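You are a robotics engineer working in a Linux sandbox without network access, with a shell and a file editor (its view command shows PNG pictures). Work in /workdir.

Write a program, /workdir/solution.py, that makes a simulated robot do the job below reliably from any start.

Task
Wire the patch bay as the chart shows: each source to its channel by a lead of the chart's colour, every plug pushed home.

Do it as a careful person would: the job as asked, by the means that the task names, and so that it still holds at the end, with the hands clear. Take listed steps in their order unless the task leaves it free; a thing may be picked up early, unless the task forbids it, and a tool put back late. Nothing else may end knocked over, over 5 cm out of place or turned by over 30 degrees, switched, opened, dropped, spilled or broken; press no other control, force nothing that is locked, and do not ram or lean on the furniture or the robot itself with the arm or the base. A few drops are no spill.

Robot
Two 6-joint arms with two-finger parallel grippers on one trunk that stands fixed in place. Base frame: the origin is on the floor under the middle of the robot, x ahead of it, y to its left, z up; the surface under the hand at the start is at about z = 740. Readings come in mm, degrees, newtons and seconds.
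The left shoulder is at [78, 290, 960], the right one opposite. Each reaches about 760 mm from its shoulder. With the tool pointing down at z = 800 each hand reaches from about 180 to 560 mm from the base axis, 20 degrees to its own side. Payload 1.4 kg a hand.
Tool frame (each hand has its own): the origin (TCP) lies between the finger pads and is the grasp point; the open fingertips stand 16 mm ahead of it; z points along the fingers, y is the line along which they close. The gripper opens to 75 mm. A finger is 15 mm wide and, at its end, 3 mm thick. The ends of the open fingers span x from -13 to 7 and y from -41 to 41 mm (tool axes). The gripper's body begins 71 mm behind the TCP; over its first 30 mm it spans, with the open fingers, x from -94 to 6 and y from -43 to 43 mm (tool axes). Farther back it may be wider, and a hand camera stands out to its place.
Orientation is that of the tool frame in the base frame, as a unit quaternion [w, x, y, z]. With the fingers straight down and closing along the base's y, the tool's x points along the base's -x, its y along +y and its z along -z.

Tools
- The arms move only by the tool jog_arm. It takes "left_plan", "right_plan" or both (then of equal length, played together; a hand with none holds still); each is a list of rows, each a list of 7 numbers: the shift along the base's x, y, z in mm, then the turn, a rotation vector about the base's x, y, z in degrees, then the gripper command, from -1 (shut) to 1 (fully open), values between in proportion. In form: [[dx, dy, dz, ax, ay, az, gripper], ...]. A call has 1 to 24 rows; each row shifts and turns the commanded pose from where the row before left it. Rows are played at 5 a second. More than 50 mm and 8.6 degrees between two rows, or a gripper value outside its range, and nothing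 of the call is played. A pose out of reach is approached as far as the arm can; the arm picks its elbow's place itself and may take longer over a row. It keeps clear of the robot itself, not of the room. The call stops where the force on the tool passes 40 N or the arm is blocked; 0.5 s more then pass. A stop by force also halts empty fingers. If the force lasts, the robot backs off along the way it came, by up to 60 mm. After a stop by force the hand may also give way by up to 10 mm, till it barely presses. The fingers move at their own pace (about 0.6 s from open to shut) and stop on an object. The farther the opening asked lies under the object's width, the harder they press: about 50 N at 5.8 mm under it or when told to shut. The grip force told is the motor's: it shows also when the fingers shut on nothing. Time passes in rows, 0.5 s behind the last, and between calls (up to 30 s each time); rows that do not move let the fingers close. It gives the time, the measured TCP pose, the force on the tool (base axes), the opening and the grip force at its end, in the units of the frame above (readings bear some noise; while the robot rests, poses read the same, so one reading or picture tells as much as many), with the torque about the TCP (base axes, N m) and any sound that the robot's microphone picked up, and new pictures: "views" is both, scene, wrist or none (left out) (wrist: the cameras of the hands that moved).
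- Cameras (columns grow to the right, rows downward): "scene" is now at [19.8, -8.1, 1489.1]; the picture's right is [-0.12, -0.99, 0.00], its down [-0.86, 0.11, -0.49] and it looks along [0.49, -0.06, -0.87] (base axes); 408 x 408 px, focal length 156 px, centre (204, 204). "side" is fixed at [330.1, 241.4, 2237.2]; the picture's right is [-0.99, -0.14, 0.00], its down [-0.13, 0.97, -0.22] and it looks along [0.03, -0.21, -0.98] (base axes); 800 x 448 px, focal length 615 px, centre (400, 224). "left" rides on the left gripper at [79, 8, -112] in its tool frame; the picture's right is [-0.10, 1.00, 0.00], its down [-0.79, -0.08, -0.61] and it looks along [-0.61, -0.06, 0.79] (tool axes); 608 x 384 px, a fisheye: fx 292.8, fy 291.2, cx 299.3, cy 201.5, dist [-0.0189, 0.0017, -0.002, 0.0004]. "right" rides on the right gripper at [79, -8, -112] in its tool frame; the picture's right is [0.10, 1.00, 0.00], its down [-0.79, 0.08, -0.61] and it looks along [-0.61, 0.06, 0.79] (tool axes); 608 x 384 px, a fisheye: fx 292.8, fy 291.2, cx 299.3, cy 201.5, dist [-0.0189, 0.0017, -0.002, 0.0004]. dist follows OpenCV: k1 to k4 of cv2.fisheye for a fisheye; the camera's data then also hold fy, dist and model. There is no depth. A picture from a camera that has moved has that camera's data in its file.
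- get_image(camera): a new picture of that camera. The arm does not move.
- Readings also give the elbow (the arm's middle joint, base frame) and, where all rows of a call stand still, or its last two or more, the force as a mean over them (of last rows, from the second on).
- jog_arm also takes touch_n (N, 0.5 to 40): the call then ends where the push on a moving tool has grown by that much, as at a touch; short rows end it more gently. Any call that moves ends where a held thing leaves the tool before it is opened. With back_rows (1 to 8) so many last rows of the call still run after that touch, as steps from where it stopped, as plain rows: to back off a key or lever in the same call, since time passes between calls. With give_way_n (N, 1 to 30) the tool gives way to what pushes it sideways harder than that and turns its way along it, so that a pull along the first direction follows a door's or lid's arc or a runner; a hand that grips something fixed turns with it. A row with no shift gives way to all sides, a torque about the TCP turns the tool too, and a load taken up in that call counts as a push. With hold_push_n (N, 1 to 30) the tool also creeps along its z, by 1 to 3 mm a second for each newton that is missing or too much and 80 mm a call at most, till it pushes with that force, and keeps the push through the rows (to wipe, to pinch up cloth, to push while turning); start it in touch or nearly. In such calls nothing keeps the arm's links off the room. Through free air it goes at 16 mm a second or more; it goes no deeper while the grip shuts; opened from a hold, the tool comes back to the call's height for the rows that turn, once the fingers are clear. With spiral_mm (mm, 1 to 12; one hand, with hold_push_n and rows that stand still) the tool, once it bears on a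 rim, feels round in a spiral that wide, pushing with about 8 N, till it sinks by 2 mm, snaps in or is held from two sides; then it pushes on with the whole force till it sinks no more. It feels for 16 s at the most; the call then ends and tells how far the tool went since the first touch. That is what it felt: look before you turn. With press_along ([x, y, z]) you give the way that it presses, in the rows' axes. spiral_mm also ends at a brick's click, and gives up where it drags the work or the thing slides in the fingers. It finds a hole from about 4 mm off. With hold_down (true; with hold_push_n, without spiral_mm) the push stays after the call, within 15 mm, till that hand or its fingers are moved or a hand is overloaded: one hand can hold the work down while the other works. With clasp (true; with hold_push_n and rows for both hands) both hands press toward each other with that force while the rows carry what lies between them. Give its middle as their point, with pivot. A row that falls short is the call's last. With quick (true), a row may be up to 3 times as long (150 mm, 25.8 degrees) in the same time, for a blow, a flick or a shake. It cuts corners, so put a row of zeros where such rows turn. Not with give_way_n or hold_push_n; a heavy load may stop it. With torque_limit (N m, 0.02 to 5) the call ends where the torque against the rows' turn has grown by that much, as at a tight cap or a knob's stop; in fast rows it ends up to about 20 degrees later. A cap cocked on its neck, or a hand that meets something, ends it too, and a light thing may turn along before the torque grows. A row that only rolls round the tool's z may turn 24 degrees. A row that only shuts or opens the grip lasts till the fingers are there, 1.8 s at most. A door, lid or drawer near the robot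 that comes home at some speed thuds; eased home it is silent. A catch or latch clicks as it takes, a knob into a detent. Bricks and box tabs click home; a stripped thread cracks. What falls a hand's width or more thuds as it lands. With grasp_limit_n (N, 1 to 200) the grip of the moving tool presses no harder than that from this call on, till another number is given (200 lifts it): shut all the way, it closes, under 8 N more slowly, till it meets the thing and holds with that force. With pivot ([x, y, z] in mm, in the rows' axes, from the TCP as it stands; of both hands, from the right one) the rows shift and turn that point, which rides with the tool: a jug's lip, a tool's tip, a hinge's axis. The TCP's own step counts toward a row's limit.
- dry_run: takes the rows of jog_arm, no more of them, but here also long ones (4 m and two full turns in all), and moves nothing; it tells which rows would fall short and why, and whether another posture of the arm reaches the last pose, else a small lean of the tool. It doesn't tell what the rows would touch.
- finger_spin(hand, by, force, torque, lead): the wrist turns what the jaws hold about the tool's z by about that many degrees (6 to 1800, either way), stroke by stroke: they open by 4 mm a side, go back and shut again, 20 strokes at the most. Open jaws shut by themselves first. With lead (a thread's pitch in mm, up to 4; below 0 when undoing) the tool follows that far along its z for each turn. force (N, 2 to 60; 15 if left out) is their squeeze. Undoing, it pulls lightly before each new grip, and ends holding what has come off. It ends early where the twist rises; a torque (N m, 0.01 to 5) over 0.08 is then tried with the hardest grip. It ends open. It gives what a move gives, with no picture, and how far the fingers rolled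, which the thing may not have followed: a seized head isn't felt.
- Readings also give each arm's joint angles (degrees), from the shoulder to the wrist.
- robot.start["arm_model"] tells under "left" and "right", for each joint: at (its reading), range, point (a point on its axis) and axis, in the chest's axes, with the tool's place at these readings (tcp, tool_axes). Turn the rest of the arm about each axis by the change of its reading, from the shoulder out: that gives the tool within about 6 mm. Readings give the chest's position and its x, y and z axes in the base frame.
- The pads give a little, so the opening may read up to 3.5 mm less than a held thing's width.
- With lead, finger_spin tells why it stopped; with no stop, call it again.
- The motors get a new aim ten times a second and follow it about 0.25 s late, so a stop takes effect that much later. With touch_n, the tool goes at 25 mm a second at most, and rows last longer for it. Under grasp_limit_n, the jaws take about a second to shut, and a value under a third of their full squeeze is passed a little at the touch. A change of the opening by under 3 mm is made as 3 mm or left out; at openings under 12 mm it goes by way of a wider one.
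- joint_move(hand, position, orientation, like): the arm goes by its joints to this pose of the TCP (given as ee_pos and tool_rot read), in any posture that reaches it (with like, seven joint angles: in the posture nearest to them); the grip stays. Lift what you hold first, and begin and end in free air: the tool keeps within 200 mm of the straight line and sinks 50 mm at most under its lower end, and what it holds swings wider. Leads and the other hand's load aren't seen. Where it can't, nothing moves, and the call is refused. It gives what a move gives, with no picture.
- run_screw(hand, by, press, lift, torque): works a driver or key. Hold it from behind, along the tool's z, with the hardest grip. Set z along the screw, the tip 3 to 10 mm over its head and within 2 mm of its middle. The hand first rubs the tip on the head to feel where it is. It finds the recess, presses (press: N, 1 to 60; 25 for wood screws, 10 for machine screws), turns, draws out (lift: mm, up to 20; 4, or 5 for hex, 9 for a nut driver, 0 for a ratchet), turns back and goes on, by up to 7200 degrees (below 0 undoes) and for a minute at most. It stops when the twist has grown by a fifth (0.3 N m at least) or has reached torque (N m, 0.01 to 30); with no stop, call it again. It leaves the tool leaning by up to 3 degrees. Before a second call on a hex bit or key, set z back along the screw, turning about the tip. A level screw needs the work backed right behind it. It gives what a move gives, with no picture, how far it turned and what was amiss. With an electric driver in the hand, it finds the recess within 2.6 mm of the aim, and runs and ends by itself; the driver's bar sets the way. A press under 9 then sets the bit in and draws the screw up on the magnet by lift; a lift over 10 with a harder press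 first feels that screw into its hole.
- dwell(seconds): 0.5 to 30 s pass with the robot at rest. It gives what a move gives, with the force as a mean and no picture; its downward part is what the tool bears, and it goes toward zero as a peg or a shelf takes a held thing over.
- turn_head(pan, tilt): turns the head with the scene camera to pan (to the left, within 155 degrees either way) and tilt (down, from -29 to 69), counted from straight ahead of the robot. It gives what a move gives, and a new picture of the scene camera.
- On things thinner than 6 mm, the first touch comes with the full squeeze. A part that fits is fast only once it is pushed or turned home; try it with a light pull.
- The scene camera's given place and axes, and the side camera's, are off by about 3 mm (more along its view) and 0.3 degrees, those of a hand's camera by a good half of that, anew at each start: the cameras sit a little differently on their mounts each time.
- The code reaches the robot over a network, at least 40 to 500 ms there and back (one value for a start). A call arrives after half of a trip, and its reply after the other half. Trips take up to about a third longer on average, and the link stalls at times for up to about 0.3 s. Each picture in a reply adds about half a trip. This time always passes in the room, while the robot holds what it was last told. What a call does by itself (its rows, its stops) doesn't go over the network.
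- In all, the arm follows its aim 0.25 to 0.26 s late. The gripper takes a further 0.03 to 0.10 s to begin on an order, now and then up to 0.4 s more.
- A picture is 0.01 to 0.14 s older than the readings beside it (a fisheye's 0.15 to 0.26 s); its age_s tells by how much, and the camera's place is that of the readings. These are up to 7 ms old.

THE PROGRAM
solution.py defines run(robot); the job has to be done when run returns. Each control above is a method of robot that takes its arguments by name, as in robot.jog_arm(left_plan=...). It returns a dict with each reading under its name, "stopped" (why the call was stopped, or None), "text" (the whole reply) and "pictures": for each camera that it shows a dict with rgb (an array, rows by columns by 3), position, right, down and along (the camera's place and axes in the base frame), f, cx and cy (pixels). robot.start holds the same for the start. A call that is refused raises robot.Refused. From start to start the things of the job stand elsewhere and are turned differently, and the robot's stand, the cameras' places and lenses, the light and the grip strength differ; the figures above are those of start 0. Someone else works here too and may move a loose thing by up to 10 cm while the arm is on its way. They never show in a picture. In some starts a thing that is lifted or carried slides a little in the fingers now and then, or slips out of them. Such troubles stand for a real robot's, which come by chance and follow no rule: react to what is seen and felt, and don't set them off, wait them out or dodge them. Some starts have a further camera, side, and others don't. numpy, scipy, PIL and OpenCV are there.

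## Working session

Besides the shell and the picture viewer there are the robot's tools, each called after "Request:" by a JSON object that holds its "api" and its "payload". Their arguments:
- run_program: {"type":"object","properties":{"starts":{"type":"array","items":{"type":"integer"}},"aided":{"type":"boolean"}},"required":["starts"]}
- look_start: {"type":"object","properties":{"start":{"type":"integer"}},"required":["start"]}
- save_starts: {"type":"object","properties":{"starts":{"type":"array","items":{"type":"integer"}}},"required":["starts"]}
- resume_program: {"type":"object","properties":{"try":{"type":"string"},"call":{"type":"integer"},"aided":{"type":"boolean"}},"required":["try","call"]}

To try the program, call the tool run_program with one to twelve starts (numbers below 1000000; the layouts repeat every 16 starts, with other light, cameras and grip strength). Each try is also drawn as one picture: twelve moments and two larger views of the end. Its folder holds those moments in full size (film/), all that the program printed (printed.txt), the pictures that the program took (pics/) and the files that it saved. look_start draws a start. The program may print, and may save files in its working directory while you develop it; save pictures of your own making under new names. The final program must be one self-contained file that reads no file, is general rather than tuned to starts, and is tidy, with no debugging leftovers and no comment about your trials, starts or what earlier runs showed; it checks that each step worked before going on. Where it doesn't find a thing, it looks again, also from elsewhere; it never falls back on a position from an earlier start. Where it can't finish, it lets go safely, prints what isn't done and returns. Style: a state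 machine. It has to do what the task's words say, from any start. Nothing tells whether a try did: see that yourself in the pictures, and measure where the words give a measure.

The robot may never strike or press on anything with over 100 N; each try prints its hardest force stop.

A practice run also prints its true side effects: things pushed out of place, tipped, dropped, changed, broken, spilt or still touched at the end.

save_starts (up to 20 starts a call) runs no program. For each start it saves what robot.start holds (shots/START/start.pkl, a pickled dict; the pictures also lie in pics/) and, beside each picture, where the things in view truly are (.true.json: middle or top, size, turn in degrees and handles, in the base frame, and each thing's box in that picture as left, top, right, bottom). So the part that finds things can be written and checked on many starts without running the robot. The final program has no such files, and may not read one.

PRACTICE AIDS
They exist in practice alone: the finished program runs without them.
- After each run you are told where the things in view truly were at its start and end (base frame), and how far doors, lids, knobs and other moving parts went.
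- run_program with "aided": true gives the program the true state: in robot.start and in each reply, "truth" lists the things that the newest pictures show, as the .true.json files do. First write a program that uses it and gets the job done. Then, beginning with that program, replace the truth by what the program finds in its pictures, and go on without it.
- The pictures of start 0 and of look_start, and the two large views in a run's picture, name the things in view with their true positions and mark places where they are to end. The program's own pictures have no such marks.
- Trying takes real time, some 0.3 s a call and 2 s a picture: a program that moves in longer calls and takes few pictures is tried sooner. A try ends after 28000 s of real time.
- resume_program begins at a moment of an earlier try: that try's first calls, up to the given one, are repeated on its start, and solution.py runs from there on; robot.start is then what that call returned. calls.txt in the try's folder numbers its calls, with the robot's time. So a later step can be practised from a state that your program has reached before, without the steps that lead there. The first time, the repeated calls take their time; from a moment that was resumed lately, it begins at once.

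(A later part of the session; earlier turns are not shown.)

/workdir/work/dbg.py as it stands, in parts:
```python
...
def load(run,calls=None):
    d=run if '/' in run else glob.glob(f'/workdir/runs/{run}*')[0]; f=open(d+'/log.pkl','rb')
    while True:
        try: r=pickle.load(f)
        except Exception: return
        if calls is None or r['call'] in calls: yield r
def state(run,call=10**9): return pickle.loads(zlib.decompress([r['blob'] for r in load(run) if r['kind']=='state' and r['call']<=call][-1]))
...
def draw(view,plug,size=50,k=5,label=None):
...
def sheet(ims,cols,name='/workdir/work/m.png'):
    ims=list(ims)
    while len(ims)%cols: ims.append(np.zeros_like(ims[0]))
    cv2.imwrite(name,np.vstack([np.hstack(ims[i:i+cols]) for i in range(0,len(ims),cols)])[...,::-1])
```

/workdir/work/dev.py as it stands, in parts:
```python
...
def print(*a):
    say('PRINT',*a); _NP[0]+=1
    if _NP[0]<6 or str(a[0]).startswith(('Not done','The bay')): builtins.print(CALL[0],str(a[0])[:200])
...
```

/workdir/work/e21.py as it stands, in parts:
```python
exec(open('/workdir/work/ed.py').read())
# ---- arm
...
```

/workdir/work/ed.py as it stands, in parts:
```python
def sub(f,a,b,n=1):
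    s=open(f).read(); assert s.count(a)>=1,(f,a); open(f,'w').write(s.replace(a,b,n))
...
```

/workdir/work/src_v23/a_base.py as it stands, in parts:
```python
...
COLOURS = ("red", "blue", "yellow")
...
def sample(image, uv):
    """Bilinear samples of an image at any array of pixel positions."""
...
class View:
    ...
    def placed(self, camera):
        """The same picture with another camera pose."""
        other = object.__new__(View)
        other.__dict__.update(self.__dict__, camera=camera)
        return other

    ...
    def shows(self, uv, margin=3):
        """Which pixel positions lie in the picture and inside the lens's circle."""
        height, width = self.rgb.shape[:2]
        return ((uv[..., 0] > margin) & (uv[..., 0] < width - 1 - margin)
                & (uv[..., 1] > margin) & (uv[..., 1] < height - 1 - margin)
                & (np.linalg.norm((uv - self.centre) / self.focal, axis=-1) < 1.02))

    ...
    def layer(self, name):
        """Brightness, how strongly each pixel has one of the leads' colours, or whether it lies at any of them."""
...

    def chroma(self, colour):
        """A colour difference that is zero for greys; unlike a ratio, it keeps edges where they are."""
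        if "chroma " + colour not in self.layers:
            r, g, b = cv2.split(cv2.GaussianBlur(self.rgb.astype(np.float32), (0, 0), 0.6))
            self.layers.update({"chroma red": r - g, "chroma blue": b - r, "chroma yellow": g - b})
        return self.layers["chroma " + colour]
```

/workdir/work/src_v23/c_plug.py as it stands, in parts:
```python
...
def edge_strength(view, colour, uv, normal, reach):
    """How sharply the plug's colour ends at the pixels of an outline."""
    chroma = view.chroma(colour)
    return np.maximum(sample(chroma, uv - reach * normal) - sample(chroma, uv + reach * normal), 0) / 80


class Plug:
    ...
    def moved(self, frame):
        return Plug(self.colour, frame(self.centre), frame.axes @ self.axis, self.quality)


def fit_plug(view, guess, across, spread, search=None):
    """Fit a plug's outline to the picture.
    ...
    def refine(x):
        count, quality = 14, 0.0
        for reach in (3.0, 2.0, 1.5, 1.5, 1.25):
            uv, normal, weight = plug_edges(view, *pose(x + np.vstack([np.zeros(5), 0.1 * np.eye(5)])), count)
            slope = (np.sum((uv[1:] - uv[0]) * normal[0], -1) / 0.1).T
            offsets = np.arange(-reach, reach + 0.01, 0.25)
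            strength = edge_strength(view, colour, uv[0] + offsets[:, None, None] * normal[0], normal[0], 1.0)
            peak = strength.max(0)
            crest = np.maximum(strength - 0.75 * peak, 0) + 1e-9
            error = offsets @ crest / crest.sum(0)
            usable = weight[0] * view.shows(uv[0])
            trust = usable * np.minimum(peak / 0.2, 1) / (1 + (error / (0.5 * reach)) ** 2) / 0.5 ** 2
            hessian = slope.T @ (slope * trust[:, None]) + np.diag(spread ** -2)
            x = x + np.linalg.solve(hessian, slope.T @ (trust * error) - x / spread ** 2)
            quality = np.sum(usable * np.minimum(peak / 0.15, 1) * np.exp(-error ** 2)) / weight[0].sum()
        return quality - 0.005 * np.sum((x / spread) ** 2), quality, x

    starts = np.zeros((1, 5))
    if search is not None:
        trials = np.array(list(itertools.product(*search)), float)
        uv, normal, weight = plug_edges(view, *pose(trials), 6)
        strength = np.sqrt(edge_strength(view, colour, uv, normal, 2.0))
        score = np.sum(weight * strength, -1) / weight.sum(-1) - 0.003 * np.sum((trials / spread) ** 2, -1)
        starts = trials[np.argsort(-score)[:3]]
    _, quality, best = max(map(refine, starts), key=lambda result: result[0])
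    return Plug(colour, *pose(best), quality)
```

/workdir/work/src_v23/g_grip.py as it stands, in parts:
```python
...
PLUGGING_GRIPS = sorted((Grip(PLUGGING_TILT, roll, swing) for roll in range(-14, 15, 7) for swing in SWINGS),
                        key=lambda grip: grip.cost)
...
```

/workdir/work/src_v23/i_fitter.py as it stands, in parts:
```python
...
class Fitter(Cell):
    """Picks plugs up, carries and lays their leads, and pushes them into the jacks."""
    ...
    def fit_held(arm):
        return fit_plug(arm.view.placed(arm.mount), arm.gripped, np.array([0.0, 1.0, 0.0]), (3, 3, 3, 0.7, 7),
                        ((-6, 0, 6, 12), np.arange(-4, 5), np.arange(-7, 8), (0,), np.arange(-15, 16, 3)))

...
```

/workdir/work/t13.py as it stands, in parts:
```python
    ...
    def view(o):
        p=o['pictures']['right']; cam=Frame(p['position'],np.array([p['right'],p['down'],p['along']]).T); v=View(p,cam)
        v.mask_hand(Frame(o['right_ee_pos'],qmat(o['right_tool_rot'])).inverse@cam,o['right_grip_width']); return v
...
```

```bash
cd /workdir && cat src/e_table.py work/dev.py work/dbg.py work/t60.py work/ed.py
```

```text
# ---------------------------------------------------------------------------
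# What lies on the table
# ---------------------------------------------------------------------------

def bay_hides(bay, eye, points):
    """Which points lie in, or from the eye behind, the bay and the plugs that stand out of it."""
    eye, points = bay.inverse(eye), bay.inverse(points)
    hidden = np.zeros(points.shape[:-1], bool)
    for low, high in (((0, -BAY_LENGTH / 2, -10), (400, BAY_LENGTH / 2, BAY_HEIGHT)),
                      ((-2 * PLUG_HALF, JACKS[-1, 1], ROW_HEIGHTS[1]), (0, JACKS[0, 1], ROW_HEIGHTS[0]))):
        ends = (np.array([low, high]) - eye) / (points - eye + 1e-6)[..., None, :]
        hidden |= ends.min(-2).max(-1) < np.minimum(ends.max(-2).min(-1), 1)
    return hidden


def table_shows(view, bay, points, slant=60.0):
    """Which points of the table the picture shows, and steeply enough."""
    steep = unit(view.camera.origin - points)[..., 2] > np.cos(np.radians(slant))
    return steep & view.clear(view.project(points)) & ~bay_hides(bay, view.camera.origin, points)


def tint(view, colour):
    """How clearly each pixel has a lead's colour rather than the table's, from 0 to 1."""
    if "tint " + colour not in view.layers:
        layer = view.layer(colour)
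        small = np.clip(cv2.resize(layer, None, fx=0.25, fy=0.25, interpolation=cv2.INTER_AREA) * 255, 12, 255)
        table = cv2.resize(cv2.medianBlur(small.astype(np.uint8), 21), layer.shape[::-1]) / np.float32(255)
        view.layers["tint " + colour] = np.clip((layer - table - 0.03) / 0.25, 0, 1)
    return view.layers["tint " + colour]


def strands(view, colour):
    """How clearly each pixel belongs to something narrow of a lead's colour, from 0 to 1."""
    if "strands " + colour not in view.layers:
        layer = view.layer(colour)
        around = cv2.medianBlur(np.clip(layer * 160 + 100, 0, 255).astype(np.uint8), 19) / np.float32(160) - 100 / 160
        contrast = np.minimum(layer - around - 0.02, 2 * layer + 0.25 * (colour == "blue"))
        view.layers["strands " + colour] = np.clip(contrast / 0.22, 0, 1) * view.layers["clear"]
    return view.layers["strands " + colour]


def lying_plug(view, guess, search=None):
    """Fit a plug that lies on the table."""
    return fit_plug(view, guess, np.cross(UP, guess.axis), (8, 8, 0.3, 15, 3), search)


def boot_evidence(view, plug):
    """Above zero if the black boot and the cord show behind the plug rather than before it."""
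    def darkest(sense):
        points = plug.centre + sense * np.outer([20.5, 23, 25.5], plug.axis)
        return np.log(sample(view.layer("grey"), view.project(points)).mean() + 10)

    def cord(sense):
        points = (plug.centre - 2 * UP + sense * np.array([33, 37, 41, 45])[:, None, None] * plug.axis
                  + np.outer(np.arange(-5, 6), np.cross(UP, plug.axis)))
        return sample(strands(view, plug.colour), view.project(points)).max(1).mean()

    return darkest(1) - darkest(-1) + 1.5 * (cord(-1) - cord(1))


def find_plugs(view, bay, slant=60.0):
    """The plugs that a picture shows lying on the table."""
    step, eye = 1.5, view.camera.origin
    reach = (eye[2] - TABLE_Z) * np.tan(np.radians(slant))
    xs, ys = np.arange(max(eye[0] - reach, 200), min(eye[0] + reach, 800), step), eye[1] + np.arange(-reach, reach, step)
    grid = np.stack(np.meshgrid(xs, ys, TABLE_Z + PLUG_RADIUS), -1)[:, :, 0]
    uv, shown = view.project(grid), table_shows(view, bay, grid, slant)
    x, y = np.meshgrid(*[np.arange(-18, 19) * step] * 2)
    yaws, plugs = np.arange(0, 180, 15), []
    for colour in COLOURS:
        image, scores = sample(tint(view, colour), uv) * shown, []
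        for c, s, _ in map(heading, yaws):
            along, across = np.abs(c * x + s * y), np.abs(c * y - s * x)
            body, ends = (along < 15) & (across < 5.5), (along > 19) & (along < 26) & (across < 6)
            scores.append(cv2.filter2D(image, -1, body / body.sum() - 0.3 * ends / ends.sum()))
        score, best = np.max(scores, 0), np.argmax(scores, 0)
        for _ in range(12):
            at = np.unravel_index(score.argmax(), score.shape)
            if score[at] < 0.45:
                break
            plug = Plug(colour, grid[at], heading(yaws[best[at]]))
            plug = lying_plug(view, plug)
            evidence = boot_evidence(view, plug)
            plug = lying_plug(view, Plug(colour, plug.centre, plug.axis * np.sign(evidence)))
            offset = grid - grid[at]
            along = offset @ heading(yaws[best[at]])
            score[(np.abs(along) < 26) & (np.sum(offset ** 2, -1) - along ** 2 < 11 ** 2)] = 0
            whole = table_shows(view, bay, plug.centre + np.outer([-20, 20], plug.axis), slant + 3).all()
            if whole and plug.quality > 0.6 and abs(evidence) > 0.25 and not any(plug.gap(other) < 10 for other in plugs):
                plugs.append(plug)
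    return plugs


def trace_cord(view, plug):
    """Follow a plug's cord over the table, as far as a cord is long."""
    step, bends = 9.0, np.arange(-36, 37, 6.0)
    own = strands(view, plug.colour)
    cover = 0.4 * np.max([strands(view, colour) for colour in COLOURS] + [1 - view.layers["clear"]], 0)
    image = cv2.GaussianBlur(np.maximum(own, cover), (0, 0), 0.7)
    paths, yaws, scores = plug.boot[None, None], np.array([plug.yaw + 180]), np.zeros(1)
    for count in range(int(CORD_LENGTH / step)):
        yaws = yaws[:, None] + bends
        stride = step * np.stack([np.cos(np.radians(yaws)), np.sin(np.radians(yaws)), 0 * yaws - 0.18 * (count < 3)], -1)
        points = paths[:, None, None, -1] + stride[:, :, None] * np.array([[0.33], [0.67], [1.0]])
        gains = sample(image, view.project(points)).mean(-1) - 0.25 * (bends / 36) ** 2
        scores, ends = (scores[:, None] + gains).ravel(), points[:, :, -1].reshape(-1, 3)
        order = np.argsort(-scores)[:400]
        _, distinct = np.unique(np.column_stack([ends[order, :2] // 3, yaws.ravel()[order] // 12]), axis=0, return_index=True)
        keep = order[np.sort(distinct)[:60]]
        paths = np.concatenate([paths[keep // len(bends)], ends[keep, None]], 1)
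        yaws, scores = yaws.ravel()[keep], scores[keep]
    return paths[0], sample(own, view.project(paths[0]))


class Lead:
    """A lead as it lies or will lie: its plugs on the table, points along its cord, and the jack that holds one end."""

    def __init__(self, colour, plugs, cord=NOWHERE, jack=None, slant=0.0):
        self.colour, self.plugs, self.cord, self.jack, self.slant = colour, plugs, cord, jack, slant

    @property
    def plug_points(self):
        return np.reshape([np.linspace(plug.boot, plug.tip, 9) for plug in self.plugs], (-1, 3))

    @property
    def points(self):
        return np.vstack([self.cord, self.plug_points])

    def has(self, plug):
        return self.colour == plug.colour and any(plug.gap(own) < 28 for own in self.plugs)


def find_leads(view, bay):
    """The leads in a picture; a plug whose cord doesn't lead to another makes a lead by itself."""
    plugs = find_plugs(view, bay)
    traces = [trace_cord(view, plug) for plug in plugs]

    def miss(a, b):
        path, strength = traces[a]
        return np.linalg.norm(path[-3:] - plugs[b].boot, axis=1).min() + 60 * max(0.6 - strength.mean(), 0)

    def slant(members):
        return max(np.degrees(np.arccos(unit(view.camera.origin - plug.centre)[2])) for plug in members)

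    pairs = sorted((min(miss(a, b), miss(b, a)), a, b) for a, b in itertools.combinations(range(len(plugs)), 2)
                   if plugs[a].colour == plugs[b].colour)
    leads, free = [], set(range(len(plugs)))
    for distance, a, b in pairs:
        if distance < 32 and {a, b} <= free:
            free -= {a, b}
            members = [plugs[a], plugs[b]]
            leads.append(Lead(plugs[a].colour, members, traces[a if miss(a, b) < miss(b, a) else b][0], slant=slant(members)))
    for a in free:
        path, strength = traces[a]
        seen = np.argmax(np.cumsum(strength - 0.5)) + 1
        if seen >= 3:
            leads.append(Lead(plugs[a].colour, [plugs[a]], path[:seen], slant=slant([plugs[a]])))
    return leads

# ===== development harness =====
import pickle,time,sys,types,base64,zlib,traceback,builtins
np.set_printoptions(precision=1,suppress=True,linewidth=220)
_F=open('out.txt','w'); LOG=[]; CALL=[0]; NOW=[0.0]; _LF=open('log.pkl','wb')
_T0=time.time(); CAP=[3000,16]
def say(*a): _F.write('[%d %.0fs] '%(CALL[0],NOW[0])+' '.join(map(str,a))+'\n'); _F.flush()
_NP=[0]
def print(*a):
    say('PRINT',*a); _NP[0]+=1
    if _NP[0]<6 or str(a[0]).startswith(('Not done','The bay')): builtins.print(CALL[0],str(a[0])[:200])
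_m=types.ModuleType('sol'); sys.modules['sol']=_m
def _pack(v):
    d=dict(v.__dict__); d['rgb']=cv2.imencode('.jpg',v.rgb,[cv2.IMWRITE_JPEG_QUALITY,97,cv2.IMWRITE_JPEG_SAMPLING_FACTOR,cv2.IMWRITE_JPEG_SAMPLING_FACTOR_444])[1].tobytes()
    d['layers']={'clear':cv2.imencode('.png',v.layers['clear'].astype(np.uint8))[1].tobytes()}; return d
def _unpack(v,d):
    v.__dict__.update(d); v.rgb=cv2.imdecode(np.frombuffer(d['rgb'],np.uint8),1); v.layers={'clear':cv2.imdecode(np.frombuffer(d['layers']['clear'],np.uint8),0).astype(np.float32)}
View.__getstate__=_pack; View.__setstate__=_unpack
Arm.__getstate__=lambda s:{k:v for k,v in s.__dict__.items() if k!='robot'}
for _k,_v in list(globals().items()):
    if isinstance(_v,type) and (_v.__module__==__name__ or _k in('State','Wire','Hold','Move','Stance')): _v.__module__='sol'; setattr(_m,_k,_v)
def record(kind,**k): pickle.dump(dict(k,kind=kind,call=CALL[0],t=NOW[0]),_LF); _LF.flush()
_take=Arm.take; _send=Arm.send; SENDER=[None]
def send(s,*a): SENDER[0]=s; return _send(s,*a)
Arm.send=send
def take(s,reply):
    aim=s.aim; _take(s,reply)
    if s is not SENDER[0]: return
    CALL[0]+=1; NOW[0]=reply['t']
    who=[f.name for f in traceback.extract_stack()[:-1] if f.name not in ('play','run','<module>','take','wrapped','send','_run_code','_run_module_as_main')][-4:]
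    F=reply.get(s.hand+'_mean force',reply[s.hand+'_wrist_force'])
    extra=[l for l in reply['text'].split('\n') if l.split(':')[0] not in reply or 'sound' in l or 'reach' in l]
    pic=s.hand in reply['pictures']
    say(' ',s.hand[0],'/'.join(who),s.pose.origin,angles_of(s.pose.axes),'lag',aim-s.reading,'F',F,'w',s.width,'PIC'*pic,reply['stopped'] or '',extra or '')
    record('call',hand=s.hand,who=who,aim=aim,reading=s.reading,pose=s.pose,F=F,width=s.width,view=s.view if pic else None,mount=s.mount,truth=reply.get('truth'))
Arm.take=take
def snapshot(obj): record('state',blob=zlib.compress(pickle.dumps(obj)))

def _wrap(cls,name,f):
    old=getattr(cls,name)
    def wrapped(self,*a,**k):
        r=old(self,*a,**k); f(self,r,*a); return r
    setattr(cls,name,wrapped)
def hs(p):
    q=p.moved(PLUGGING_GRIPS[0].tool); return '%s pitch %.1f yaw %.1f q %.2f'%(q.centre,np.degrees(np.arcsin(q.axis[2])),q.yaw,p.quality)
def ls(l): return l.colour[0]+('' if l.jack is None else '@%d'%l.jack)+'/'.join('(%d,%d,%d)'%(*p.centre[:2],p.yaw) for p in l.plugs)
_wrap(Fitter,'tip_place',lambda s,r,arm,j:say('TIP',j,r,'held',hs(arm.held),'dir',100*(s.seen_bay.axes.T@arm.pose.axes@arm.held.axis)[1:],'bay',s.seen_bay([0,0,50]),'%.1f'%yaw_of(s.seen_bay.axes[:,0])))
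_wrap(Fitter,'pick',lambda s,r,arm,p,g,*a:say('PICKED',p.colour,p.centre,round(p.yaw),(g.tilt,g.roll,g.swing),'w',arm.width,hs(arm.held),'bite %.1f'%bite(arm.held)))
_wrap(Fitter,'depth_seen',lambda s,r,v,j,c:say('DEPTH',j,r))
_wrap(Cell,'note',lambda s,r,v:say('LEADS',' '.join(map(ls,s.leads))))

def jn(j): return 'UL'[j//9]+str(j%9+1)
def bp(s,p): return '(%d,%d,%d)'%(*s.bay.inverse(p.centre)[:2],wrap(p.yaw-yaw_of(s.bay.axes[:,0])))
def _state(name):
    old=getattr(Job,name)
    def wrapped(s):
        if name in('plan_state','unplug_state','enter_state','check_state','inspect_state','recover_state','search_state'): snapshot(s)
        if name=='plan_state' and (NOW[0]>CAP[0] or s.setbacks>CAP[1]): say('CAPPED'); return State.FINISH
        t=time.process_time(); say('STATE',name); r=old(s)
        if name=='plan_state' and r is State.PICK:
            m=s.current; h=m.hold
            say('MOVE',jn(m.stance.jack)+m.stance.arm.hand[0]+'%+d'%m.stance.roll,h.arm.hand,m.lead.colour,'SHIFT'*s.shifting,'from',bp(s,h.plug),'grip',(h.grip.tilt,h.grip.roll,h.grip.swing),'cost %.1f'%h.cost,'land '+bp(s,m.landing) if m.landing else '','cpu %.1f'%(time.process_time()-t))
        if name=='read_chart_state': say('CHART',s.chart,s.bay.origin,yaw_of(s.bay.axes[:,0]))
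        return r
    setattr(Job,name,wrapped)
for _n in [n for n in dir(Job) if n.endswith('_state')]: _state(_n)
_wrap(Job,'find_mate_state',lambda s,r:say('MATE',jn(s.lone_jack),r.name,[bp(s,l.plugs[0]) for l in s.leads if l.jack==s.lone_jack]))
_fh=Fitter.fit_held
def _fit_held(arm):
    r=_fh(arm)
    if traceback.extract_stack()[-2].name=='pick': say('BOTTOM',hs(r),'slid %.1f'%((r.centre-arm.gripped.centre)@arm.gripped.axis))
    return r
Fitter.fit_held=staticmethod(_fit_held)
def run(robot):
    try:
        if 'RESUME' in globals():
            job=pickle.loads(zlib.decompress(base64.b64decode(RESUME)))
            for a in job.arms: a.robot=robot
        else: job=Job(robot)
        job.run(); say('END bay',job.bay.origin,job.seen_bay.origin,'setbacks',job.setbacks,'real',time.time()-_T0,'cpu',time.process_time(),time.ctime(_T0)); snapshot(job)
    except Exception: say('CRASH',traceback.format_exc()[-1500:]); builtins.print('CRASH')
import sys,pickle,glob,time,types,zlib,os
src=''.join(open(f).read() for f in sorted(glob.glob('/workdir/src/[a-y]_*.py')))
exec(compile(src,'sol','exec'))
np.set_printoptions(precision=2,suppress=True,linewidth=200)
_m=types.ModuleType('sol'); sys.modules['sol']=_m; _m.__dict__.update(globals())
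def _unpack(v,d):
    v.__dict__.update(d); v.rgb=cv2.imdecode(np.frombuffer(d['rgb'],np.uint8),1); v.layers={'clear':cv2.imdecode(np.frombuffer(d['layers']['clear'],np.uint8),0).astype(np.float32)}
View.__setstate__=_unpack
def load(run,calls=None):
    d=run if '/' in run else glob.glob(f'/workdir/runs/{run}*')[0]; f=open(d+'/log.pkl','rb')
    while True:
        try: r=pickle.load(f)
        except Exception: return
        if calls is None or r['call'] in calls: yield r
def state(run,call=10**9): return pickle.loads(zlib.decompress([r['blob'] for r in load(run) if r['kind']=='state' and r['call']<=call][-1]))
def qmat(q): return Rotation.from_quat([q[1],q[2],q[3],q[0]]).as_matrix()
def draw(view,plug,size=50,k=5,label=None):
    uv,n,w=plug_edges(view,plug.centre,plug.axis,14); c=np.round(view.project(plug.centre)).astype(int)
    big=cv2.copyMakeBorder(view.rgb,200,200,200,200,0); c=np.clip(c,-100,[700,480])
    im=cv2.resize(big[200+c[1]-size:200+c[1]+size,200+c[0]-size:200+c[0]+size],None,fx=k,fy=k,interpolation=cv2.INTER_CUBIC)
    im=(255*(im/255.)**0.7).astype(np.uint8)
    pin,_=outline(view.camera.origin,plug.centre,plug.axis,(17,47),(3.2,3.2),6)
    for p,ww in list(zip(uv,w))+[(p,-1) for p in view.project(pin)]:
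        if ww: cv2.circle(im,tuple(np.round((p-c+size+0.5)*k-0.5).astype(int).tolist()),1,(0,255,0) if ww>0 else (255,0,255),-1)
    im=im[::-1,::-1].copy()
    if label: cv2.putText(im,label,(3,14),0,0.5,(0,255,255),1)
    return im
def upright_pic(view,label='',k=1.0):
    im=cv2.resize(view.rgb[::-1,::-1],None,fx=k,fy=k,interpolation=cv2.INTER_AREA if k<1 else cv2.INTER_CUBIC); cv2.putText(im,str(label),(3,16),0,0.55,(0,255,255),2); return im
def sheet(ims,cols,name='/workdir/work/m.png'):
    ims=list(ims)
    while len(ims)%cols: ims.append(np.zeros_like(ims[0]))
    cv2.imwrite(name,np.vstack([np.hstack(ims[i:i+cols]) for i in range(0,len(ims),cols)])[...,::-1])
exec(open('/workdir/work/dbg.py').read())
ims=[]
for a in sys.argv[3:]:
    s,c=a.split(':'); run=s if '_' in s else sys.argv[1]+'_start'+s
    for r in load(run,{int(c)}):
        if r['kind']=='call' and r['view'] is not None: ims.append(upright_pic(r['view'],'%s %s %s'%(a,r['hand'][0],r['who'][-2:][0]),float(sys.argv[2])))
sheet(ims,3)
def sub(f,a,b,n=1):
    s=open(f).read(); assert s.count(a)>=1,(f,a); open(f,'w').write(s.replace(a,b,n))
def between(f,a,b,new):
    s=open(f).read(); i=s.index(a); j=s.index(b,i) if b else len(s); open(f,'w').write(s[:i]+new+s[j:])
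A,B,C,D,E_,F,G,H,I,J,K=['/workdir/src/'+n+'.py' for n in 'a_base b_arm c_plug d_bay e_table f_chart g_grip h_cell i_fitter j_plan k_job'.split()]
```

```bash
cd /workdir && ls runs/ | tail -15 && awk -F'[[ ]' '$2>=450 && $2<=470' runs/022_174/out.txt | cut -c1-260 | head -70
```

```text
020_start5
020_start7
021_start7
022_start161
022_start162
022_start164
022_start165
022_start166
022_start168
022_start169
022_start170
022_start172
022_start173
022_start174
022_start175awk: fatal: cannot open file `runs/022_174/out.txt' for reading: No such file or directory
```

```bash
cd /workdir && awk -F'[[ ]' '$2>=452 && $2<=466' runs/022_start174/out.txt | cut -c1-230 | head -60
```

```text
[452 1328s]   r carry_state/carry/move/follow [ 417.5  136.8 1103.1] [51.2 54.5  0.2] lag [ 0.6  1.4 -2.4  2.  -0.3 -0.7] F [-4.88, -5.89, -4.94] w 12.5   
[453 1333s]   r carry_state/lay/move/follow [393.7 -54.8 879.4] [ 0.6 37.3 -1.5] lag [-0.2  0.7  0.7  0.7  0.5  0.6] F [-0.43, 0.0, 1.26] w 12.5 PIC  
[453 1333s] STATE enter_state
[454 1337s]   r enter_state/enter/move/follow [407.8 -49.6 785.4] [ 1.8 38.5 -0.8] lag [-0.1  0.8  1.  -0.7 -1.2 -0.5] F [-0.09, 0.61, 1.91] w 12.5 PIC  
[455 1340s]   r enter_state/enter/settle [423.2 -49.8 785.7] [-0.8 38.4 -0.6] lag [-0.3  0.8 -0.8  1.  -1.2 -0.9] F [-4.31, -2.8, 1.27] w 12.5 PIC  
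[455 1340s] TIP 11 [-1.8 -5.2 -3.1] held [ 3.2  0.5 -0.2] pitch 4.7 yaw 1.2 q 0.69 dir [1.6 0.7] bay [ 488.9 -132.4  793.3] -0.5
[456 1343s]   r enter_state/enter/settle [420.3 -43.7 791.1] [-1.4 37.9 -0.1] lag [-0.3  0.9 -0.6  0.6 -1.  -0.6] F [-3.87, -2.94, 1.24] w 12.5 PIC  
[456 1343s] TIP 11 [-12.5  -1.3   6.9] held [-4.7  0.6 -0.1] pitch 10.2 yaw -1.0 q 0.61 dir [-3.4  9.7] bay [ 488.8 -132.2  793.4] -0.3
[457 1346s]   r enter_state/enter/settle [429.8 -47.1 789.9] [ 0.5 32.4  0.2] lag [ 0.   1.1 -1.   1.1 -0.8 -0.5] F [-4.33, -3.05, 0.79] w 12.5 PIC  
[457 1346s] TIP 11 [-3.2 -1.2 -4. ] held [-2.9  0.4  1.1] pitch 3.5 yaw -0.0 q 0.84 dir [  1.6 -11.7] bay [ 489.5 -133.1  793.5] -0.5
[458 1350s]   r enter_state/enter/settle [426.5 -43.7 786.3] [-0.3 39.3 -0.2] lag [-0.3  0.8 -1.   1.4 -1.1 -0.5] F [-3.68, -2.78, 1.08] w 12.5 PIC  
[458 1350s] TIP 11 [-2.2 -0.5  3.2] held [-0.5  0.9 -1.2] pitch 11.4 yaw -1.6 q 0.55 dir [-2.6 14.2] bay [ 488.8 -132.2  793.4] -0.3
[459 1353s]   r enter_state/enter/settle [424.9 -45.1 793.2] [ 1.  31.1  0.1] lag [-0.3  1.  -0.9  1.1 -1.1 -0.9] F [-4.65, -2.89, 0.98] w 12.5 PIC  
[459 1353s] TIP 11 [-8.1  0.2 -1.9] held [-3.   0.4  1.2] pitch 3.5 yaw 0.0 q 0.83 dir [  2.2 -13.9] bay [ 489.3 -132.2  793.4] -0.4
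[460 1355s]   r enter_state/enter [436.1 -45.4 793.5] [ 1.1 30.8  0.1] lag [-0.3  1.1 -1.   0.8 -0.9 -0.9] F [-4.8, -2.2, 2.6] w 12.5   
[461 1357s]   r enter_state/enter/press [433.2 -46.4 793.3] [ 2.1 28.7 -0.4] lag [-1.7  0.7 -2.3 -6.8  2.3 -0.6] F [-13.56, -3.82, 3.27] w 12.5 PIC  
[461 1357s] TIP 11 [ 2.4  0.1 -1.6] held [-3.6  0.4  1.4] pitch 3.6 yaw 0.0 q 0.83 dir [  3.5 -16.1] bay [ 486.4 -132.5  791. ] -0.2
[462 1359s]   r enter_state/enter/relax [432.1 -46.7 792.9] [ 3.2 28.5 -1. ] lag [-0.2  0.  -0.  -0.3  0.3 -0. ] F [-1.4, 0.0, 1.8] w 12.5   
[463 1360s]   r enter_state/enter/relax [433.9 -46.6 793.4] [ 2.8 29.1 -1.1] lag [-0.1  0.   0.  -0.  -0.  -0.1] F [-1.4, 0.7, 1.0] w 12.5   
[464 1363s]   r enter_state/enter/settle [425.  -46.7 786. ] [ 0.1 37.9 -0.1] lag [-0.   0.7 -1.1  1.7 -0.8 -0.4] F [-4.07, -2.76, 1.19] w 12.5 PIC  
[464 1363s] TIP 11 [-6.1 -2.8  5. ] held [-1.4  1.1 -2.2] pitch 16.9 yaw -2.7 q 0.52 dir [-3.3 21.3] bay [ 489.2 -133.   793.5] -0.4
[465 1366s]   r enter_state/enter/settle [426.1 -45.4 798.4] [ 2.1 25.7 -0. ] lag [-0.3  1.3 -1.3  1.2 -0.9 -0.7] F [-4.92, -3.15, 0.1] w 12.5 PIC  
[465 1366s] TIP 11 [-8.7  0.6 -1.5] held [-2.9  0.3  1.1] pitch 3.8 yaw -0.1 q 0.81 dir [  3.7 -22.6] bay [ 489.5 -132.   793.2] -0.3
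[466 1370s]   r enter_state/enter/settle [427.1 -45.  788.8] [-0.4 38.8 -0.3] lag [-0.2  1.1 -1.1  1.1 -1.2 -0.7] F [-4.26, -2.95, 1.12] w 12.5 PIC  
[466 1370s] TIP 11 [ 0.2 -0.1  0.5] held [1.  0.5 0.4] pitch 4.1 yaw 0.9 q 0.65 dir [1.5 0.4] bay [ 488.8 -132.5  793.5] -0.4
```

```bash
cd /workdir && cat > work/t65.py <<'E'
exec(open('/workdir/work/dbg.py').read())
def hs(p):
    q=p.moved(PLUGGING_GRIPS[0].tool); return '%s p%.1f y%.1f q%.2f'%(np.round(q.centre,1),np.degrees(np.arcsin(q.axis[2])),q.yaw,p.quality)
ims=[]
for a in sys.argv[2:]:
    s,c=a.split(':'); run=sys.argv[1]+'_start'+s; c=int(c)
    job=state(run,c)
    for r in load(run,{c}):
        if r['kind']=='call' and r['view'] is not None:
            arm=getattr(job,r['hand']); arm.view=r['view']
            f=Fitter.fit_held(arm); print(a,hs(f),hs(arm.gripped))
            ims.append(draw(arm.view.placed(arm.mount),f,60,4,a+' '+hs(f)))
sheet(ims,3)
E
timeout 200 python3 work/t65.py 022 174:455 174:456 174:457 174:458 174:459 174:460
```

```text
174:455 [ 3.1  0.5 -0.2] p4.7 y1.1 q0.71 [ 0.  0. -0.] p0.0 y0.0 q0.00
174:456 [-2.4  0.7 -0.6] p10.2 y-1.1 q0.62 [ 0.  0. -0.] p0.0 y0.0 q0.00
174:457 [-2.4  0.4  1. ] p3.6 y-0.1 q0.85 [ 0.  0. -0.] p0.0 y0.0 q0.00
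174:458 [-3.4  0.7 -0.6] p11.1 y-1.5 q0.56 [ 0.  0. -0.] p0.0 y0.0 q0.00
174:459 [-2.9  0.4  1.2] p3.5 y0.0 q0.84 [ 0.  0. -0.] p0.0 y0.0 q0.00
```

View /workdir/work/m.png

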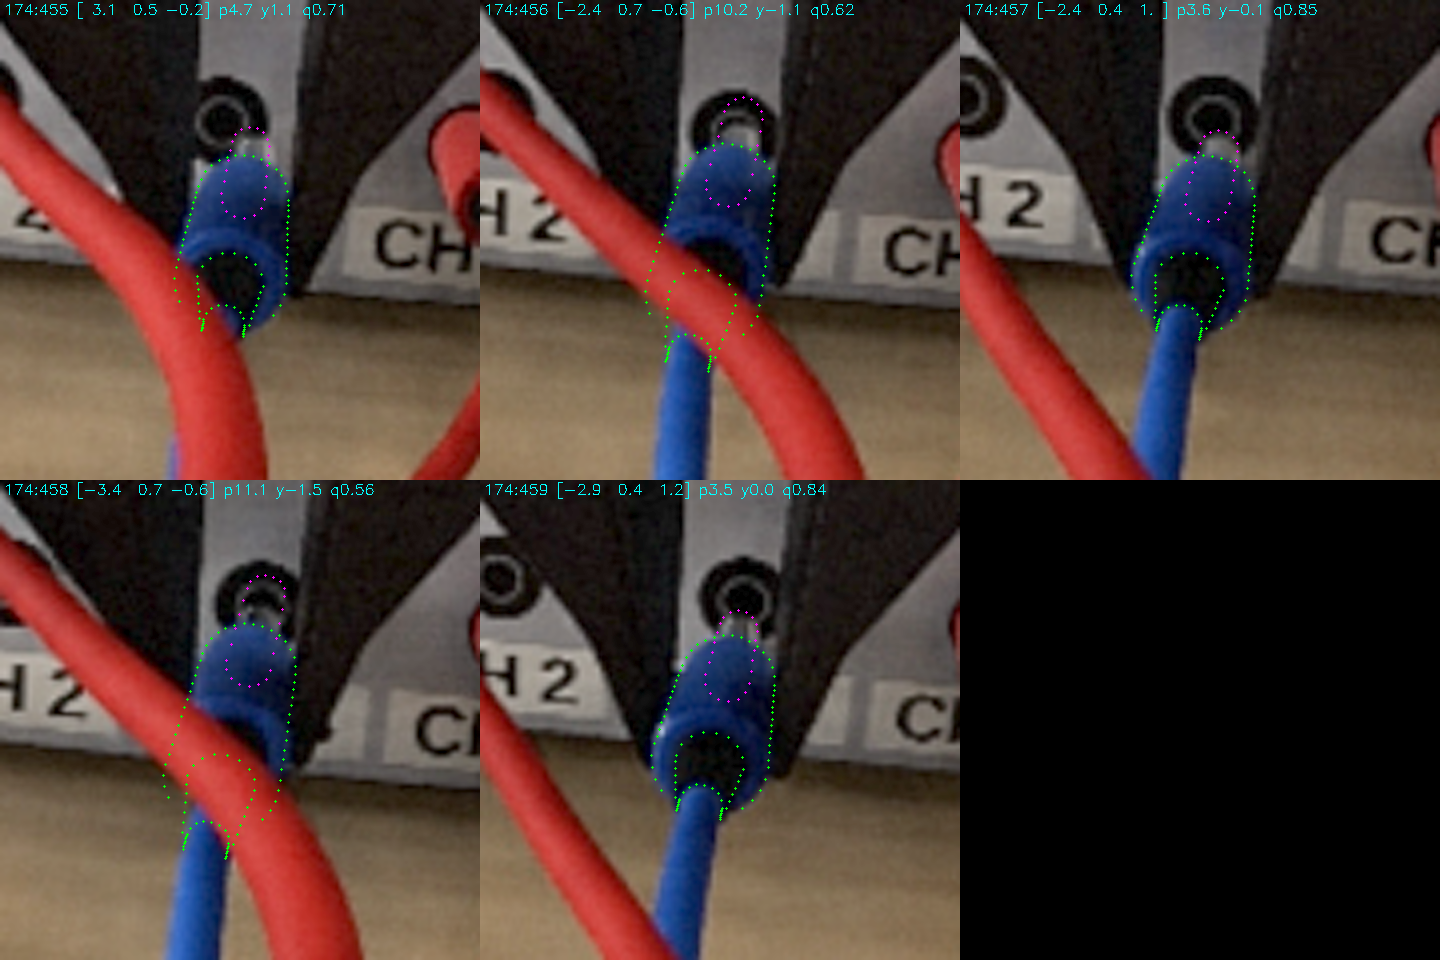

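```bash
cd /workdir && cat > work/e70.py <<'E'
exec(open('/workdir/work/ed.py').read())
sub(A,'''    def chroma(self, colour):''','''    def open_to(self, colour, uv):
        """Which pixel positions keep off the leads of the other colours, which may hide a plug."""
        if "other than " + colour not in self.layers:
            others = np.max([self.layer(other) for other in COLOURS if other != colour], 0)
            self.layers["other than " + colour] = cv2.dilate(np.float32(others > 0.38), np.ones((7, 7)))
        return sample(self.layers["other than " + colour], uv) < 0.5

    def chroma(self, colour):''')
sub(C,'''usable = weight[0] * view.shows(uv[0])''','''usable = weight[0] * view.shows(uv[0]) * view.open_to(colour, uv[0])''')
sub(C,'''strength = np.sqrt(edge_strength(view, colour, uv, normal, 2.0))''','''strength = np.sqrt(edge_strength(view, colour, uv, normal, 2.0)) * view.open_to(colour, uv)''')
E
python3 work/e70.py && cat > work/t66.py <<'E'
exec(open('/workdir/work/dbg.py').read())
def hs(p):
    q=p.moved(PLUGGING_GRIPS[0].tool); return '%s p%.1f y%.1f q%.2f'%(np.round(q.centre,1),np.degrees(np.arcsin(q.axis[2])),q.yaw,p.quality)
run='022_start'+sys.argv[1]; lo,hi=int(sys.argv[2]),int(sys.argv[3])
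job=state(run,lo)
prev=None
for r in load(run,set(range(lo,hi+1))):
    if r['kind']=='call' and r['view'] is not None:
        arm=getattr(job,r['hand']); arm.view=r['view']
        if prev is None: prev=arm.held
        f=Fitter.fit_held(arm)
        t=fit_plug(arm.view.placed(arm.mount), prev, np.array([0.0,1,0]), (1.5,0.7,1.0,0.5,2))
        print(r['call'],r['who'][-1],'free',hs(f),'  track',hs(t))
        prev=f if f.quality>t.quality+0.1 else t
E
timeout 300 python3 work/t66.py 174 453 490
```

```text
453 follow free [-2.1  0.5  1. ] p3.5 y0.0 q0.85   track [-2.2  0.5  1. ] p3.5 y0.0 q0.85
454 follow free [-1.8  0.4  0.9] p3.8 y-0.1 q0.71   track [-2.2  0.4  1. ] p3.7 y-0.1 q0.71
455 settle free [6.7 0.5 2.2] p-6.9 y0.6 q0.59   track [-1.9  0.4  1.1] p3.2 y0.3 q0.53
456 settle free [6.7 0.6 2.1] p-6.7 y0.7 q0.59   track [-0.7  0.5  0.9] p2.9 y0.2 q0.41
457 settle free [-2.4  0.4  1. ] p3.6 y-0.1 q0.85   track [7.7 0.4 1.8] p-6.2 y1.3 q0.54
458 settle free [4.4 0.3 2.8] p-7.3 y0.9 q0.57   track [-2.   0.5  1. ] p3.8 y-0.1 q0.33
459 settle free [-2.9  0.4  1.2] p3.5 y0.0 q0.84   track [5.2 0.3 2.5] p-6.9 y1.0 q0.56
461 press free [-3.6  0.3  1.3] p3.6 y0.0 q0.83   track [-3.7  0.3  1.4] p3.6 y0.0 q0.83
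464 settle free [6.8 0.6 2.1] p-6.7 y0.5 q0.56   track [-2.4  0.4  1.3] p3.0 y0.2 q0.42
465 settle free [-2.7  0.4  1. ] p3.9 y-0.1 q0.81   track [9.  0.5 1.6] p-6.4 y0.8 q0.58
466 settle free [7.8 0.5 2. ] p-6.4 y0.6 q0.57   track [-2.6  0.3  1.3] p3.1 y0.2 q0.49
467 settle free [9.1 0.7 1.8] p-6.7 y0.1 q0.61   track [-2.3  0.3  1.2] p3.1 y0.5 q0.50
468 settle free [-2.5  0.4  1. ] p3.9 y-0.2 q0.83   track [9.4 0.4 1.5] p-6.2 y1.0 q0.59
470 press free [-2.7  0.3  1.1] p3.8 y-0.2 q0.80   track [-2.9  0.3  1.1] p3.8 y-0.2 q0.80
473 settle free [7.1 0.6 2. ] p-6.5 y0.5 q0.55   track [-2.1  0.4  1.2] p3.1 y0.2 q0.44
474 settle free [-2.8  0.3  1.1] p3.8 y-0.1 q0.83   track [7.4 0.4 1.9] p-6.2 y0.6 q0.58
475 settle free [2.7 0.5 4.1] p-11.5 y-0.5 q0.57   track [-2.   0.4  1.1] p3.3 y0.4 q0.47
476 settle free [7.9 0.7 2.1] p-6.9 y-0.1 q0.56   track [-1.4  0.4  1.1] p3.3 y0.6 q0.44
477 settle free [-2.8  0.4  1.2] p3.8 y-0.0 q0.83   track [8.7 0.6 1.7] p-6.3 y0.6 q0.56
479 press free [-2.5  0.4  1.1] p4.0 y-0.2 q0.83   track [-2.8  0.4  1.1] p3.9 y-0.2 q0.83
482 settle free [-1.7  0.4  0.9] p4.0 y-0.0 q0.58   track [-2.5  0.4  1. ] p3.9 y-0.0 q0.57
483 settle free [8.8 0.6 1.7] p-6.2 y0.7 q0.56   track [-2.3  0.3  1.2] p3.3 y0.4 q0.51
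484 settle free [-2.9  0.3  1.2] p3.8 y-0.1 q0.81   track [-3.1  0.3  1.2] p3.8 y-0.1 q0.81
485 settle free [-1.3  0.5  0.9] p4.0 y0.0 q0.59   track [-2.5  0.4  1.2] p3.8 y-0.0 q0.58
486 settle free [8.6 0.5 1.7] p-6.1 y0.4 q0.59   track [-2.5  0.3  1.3] p3.0 y0.3 q0.46
488 press free [-3.1  0.4  1.3] p4.0 y-0.1 q0.81   track [8.9 0.5 1.8] p-6.0 y0.8 q0.56
```

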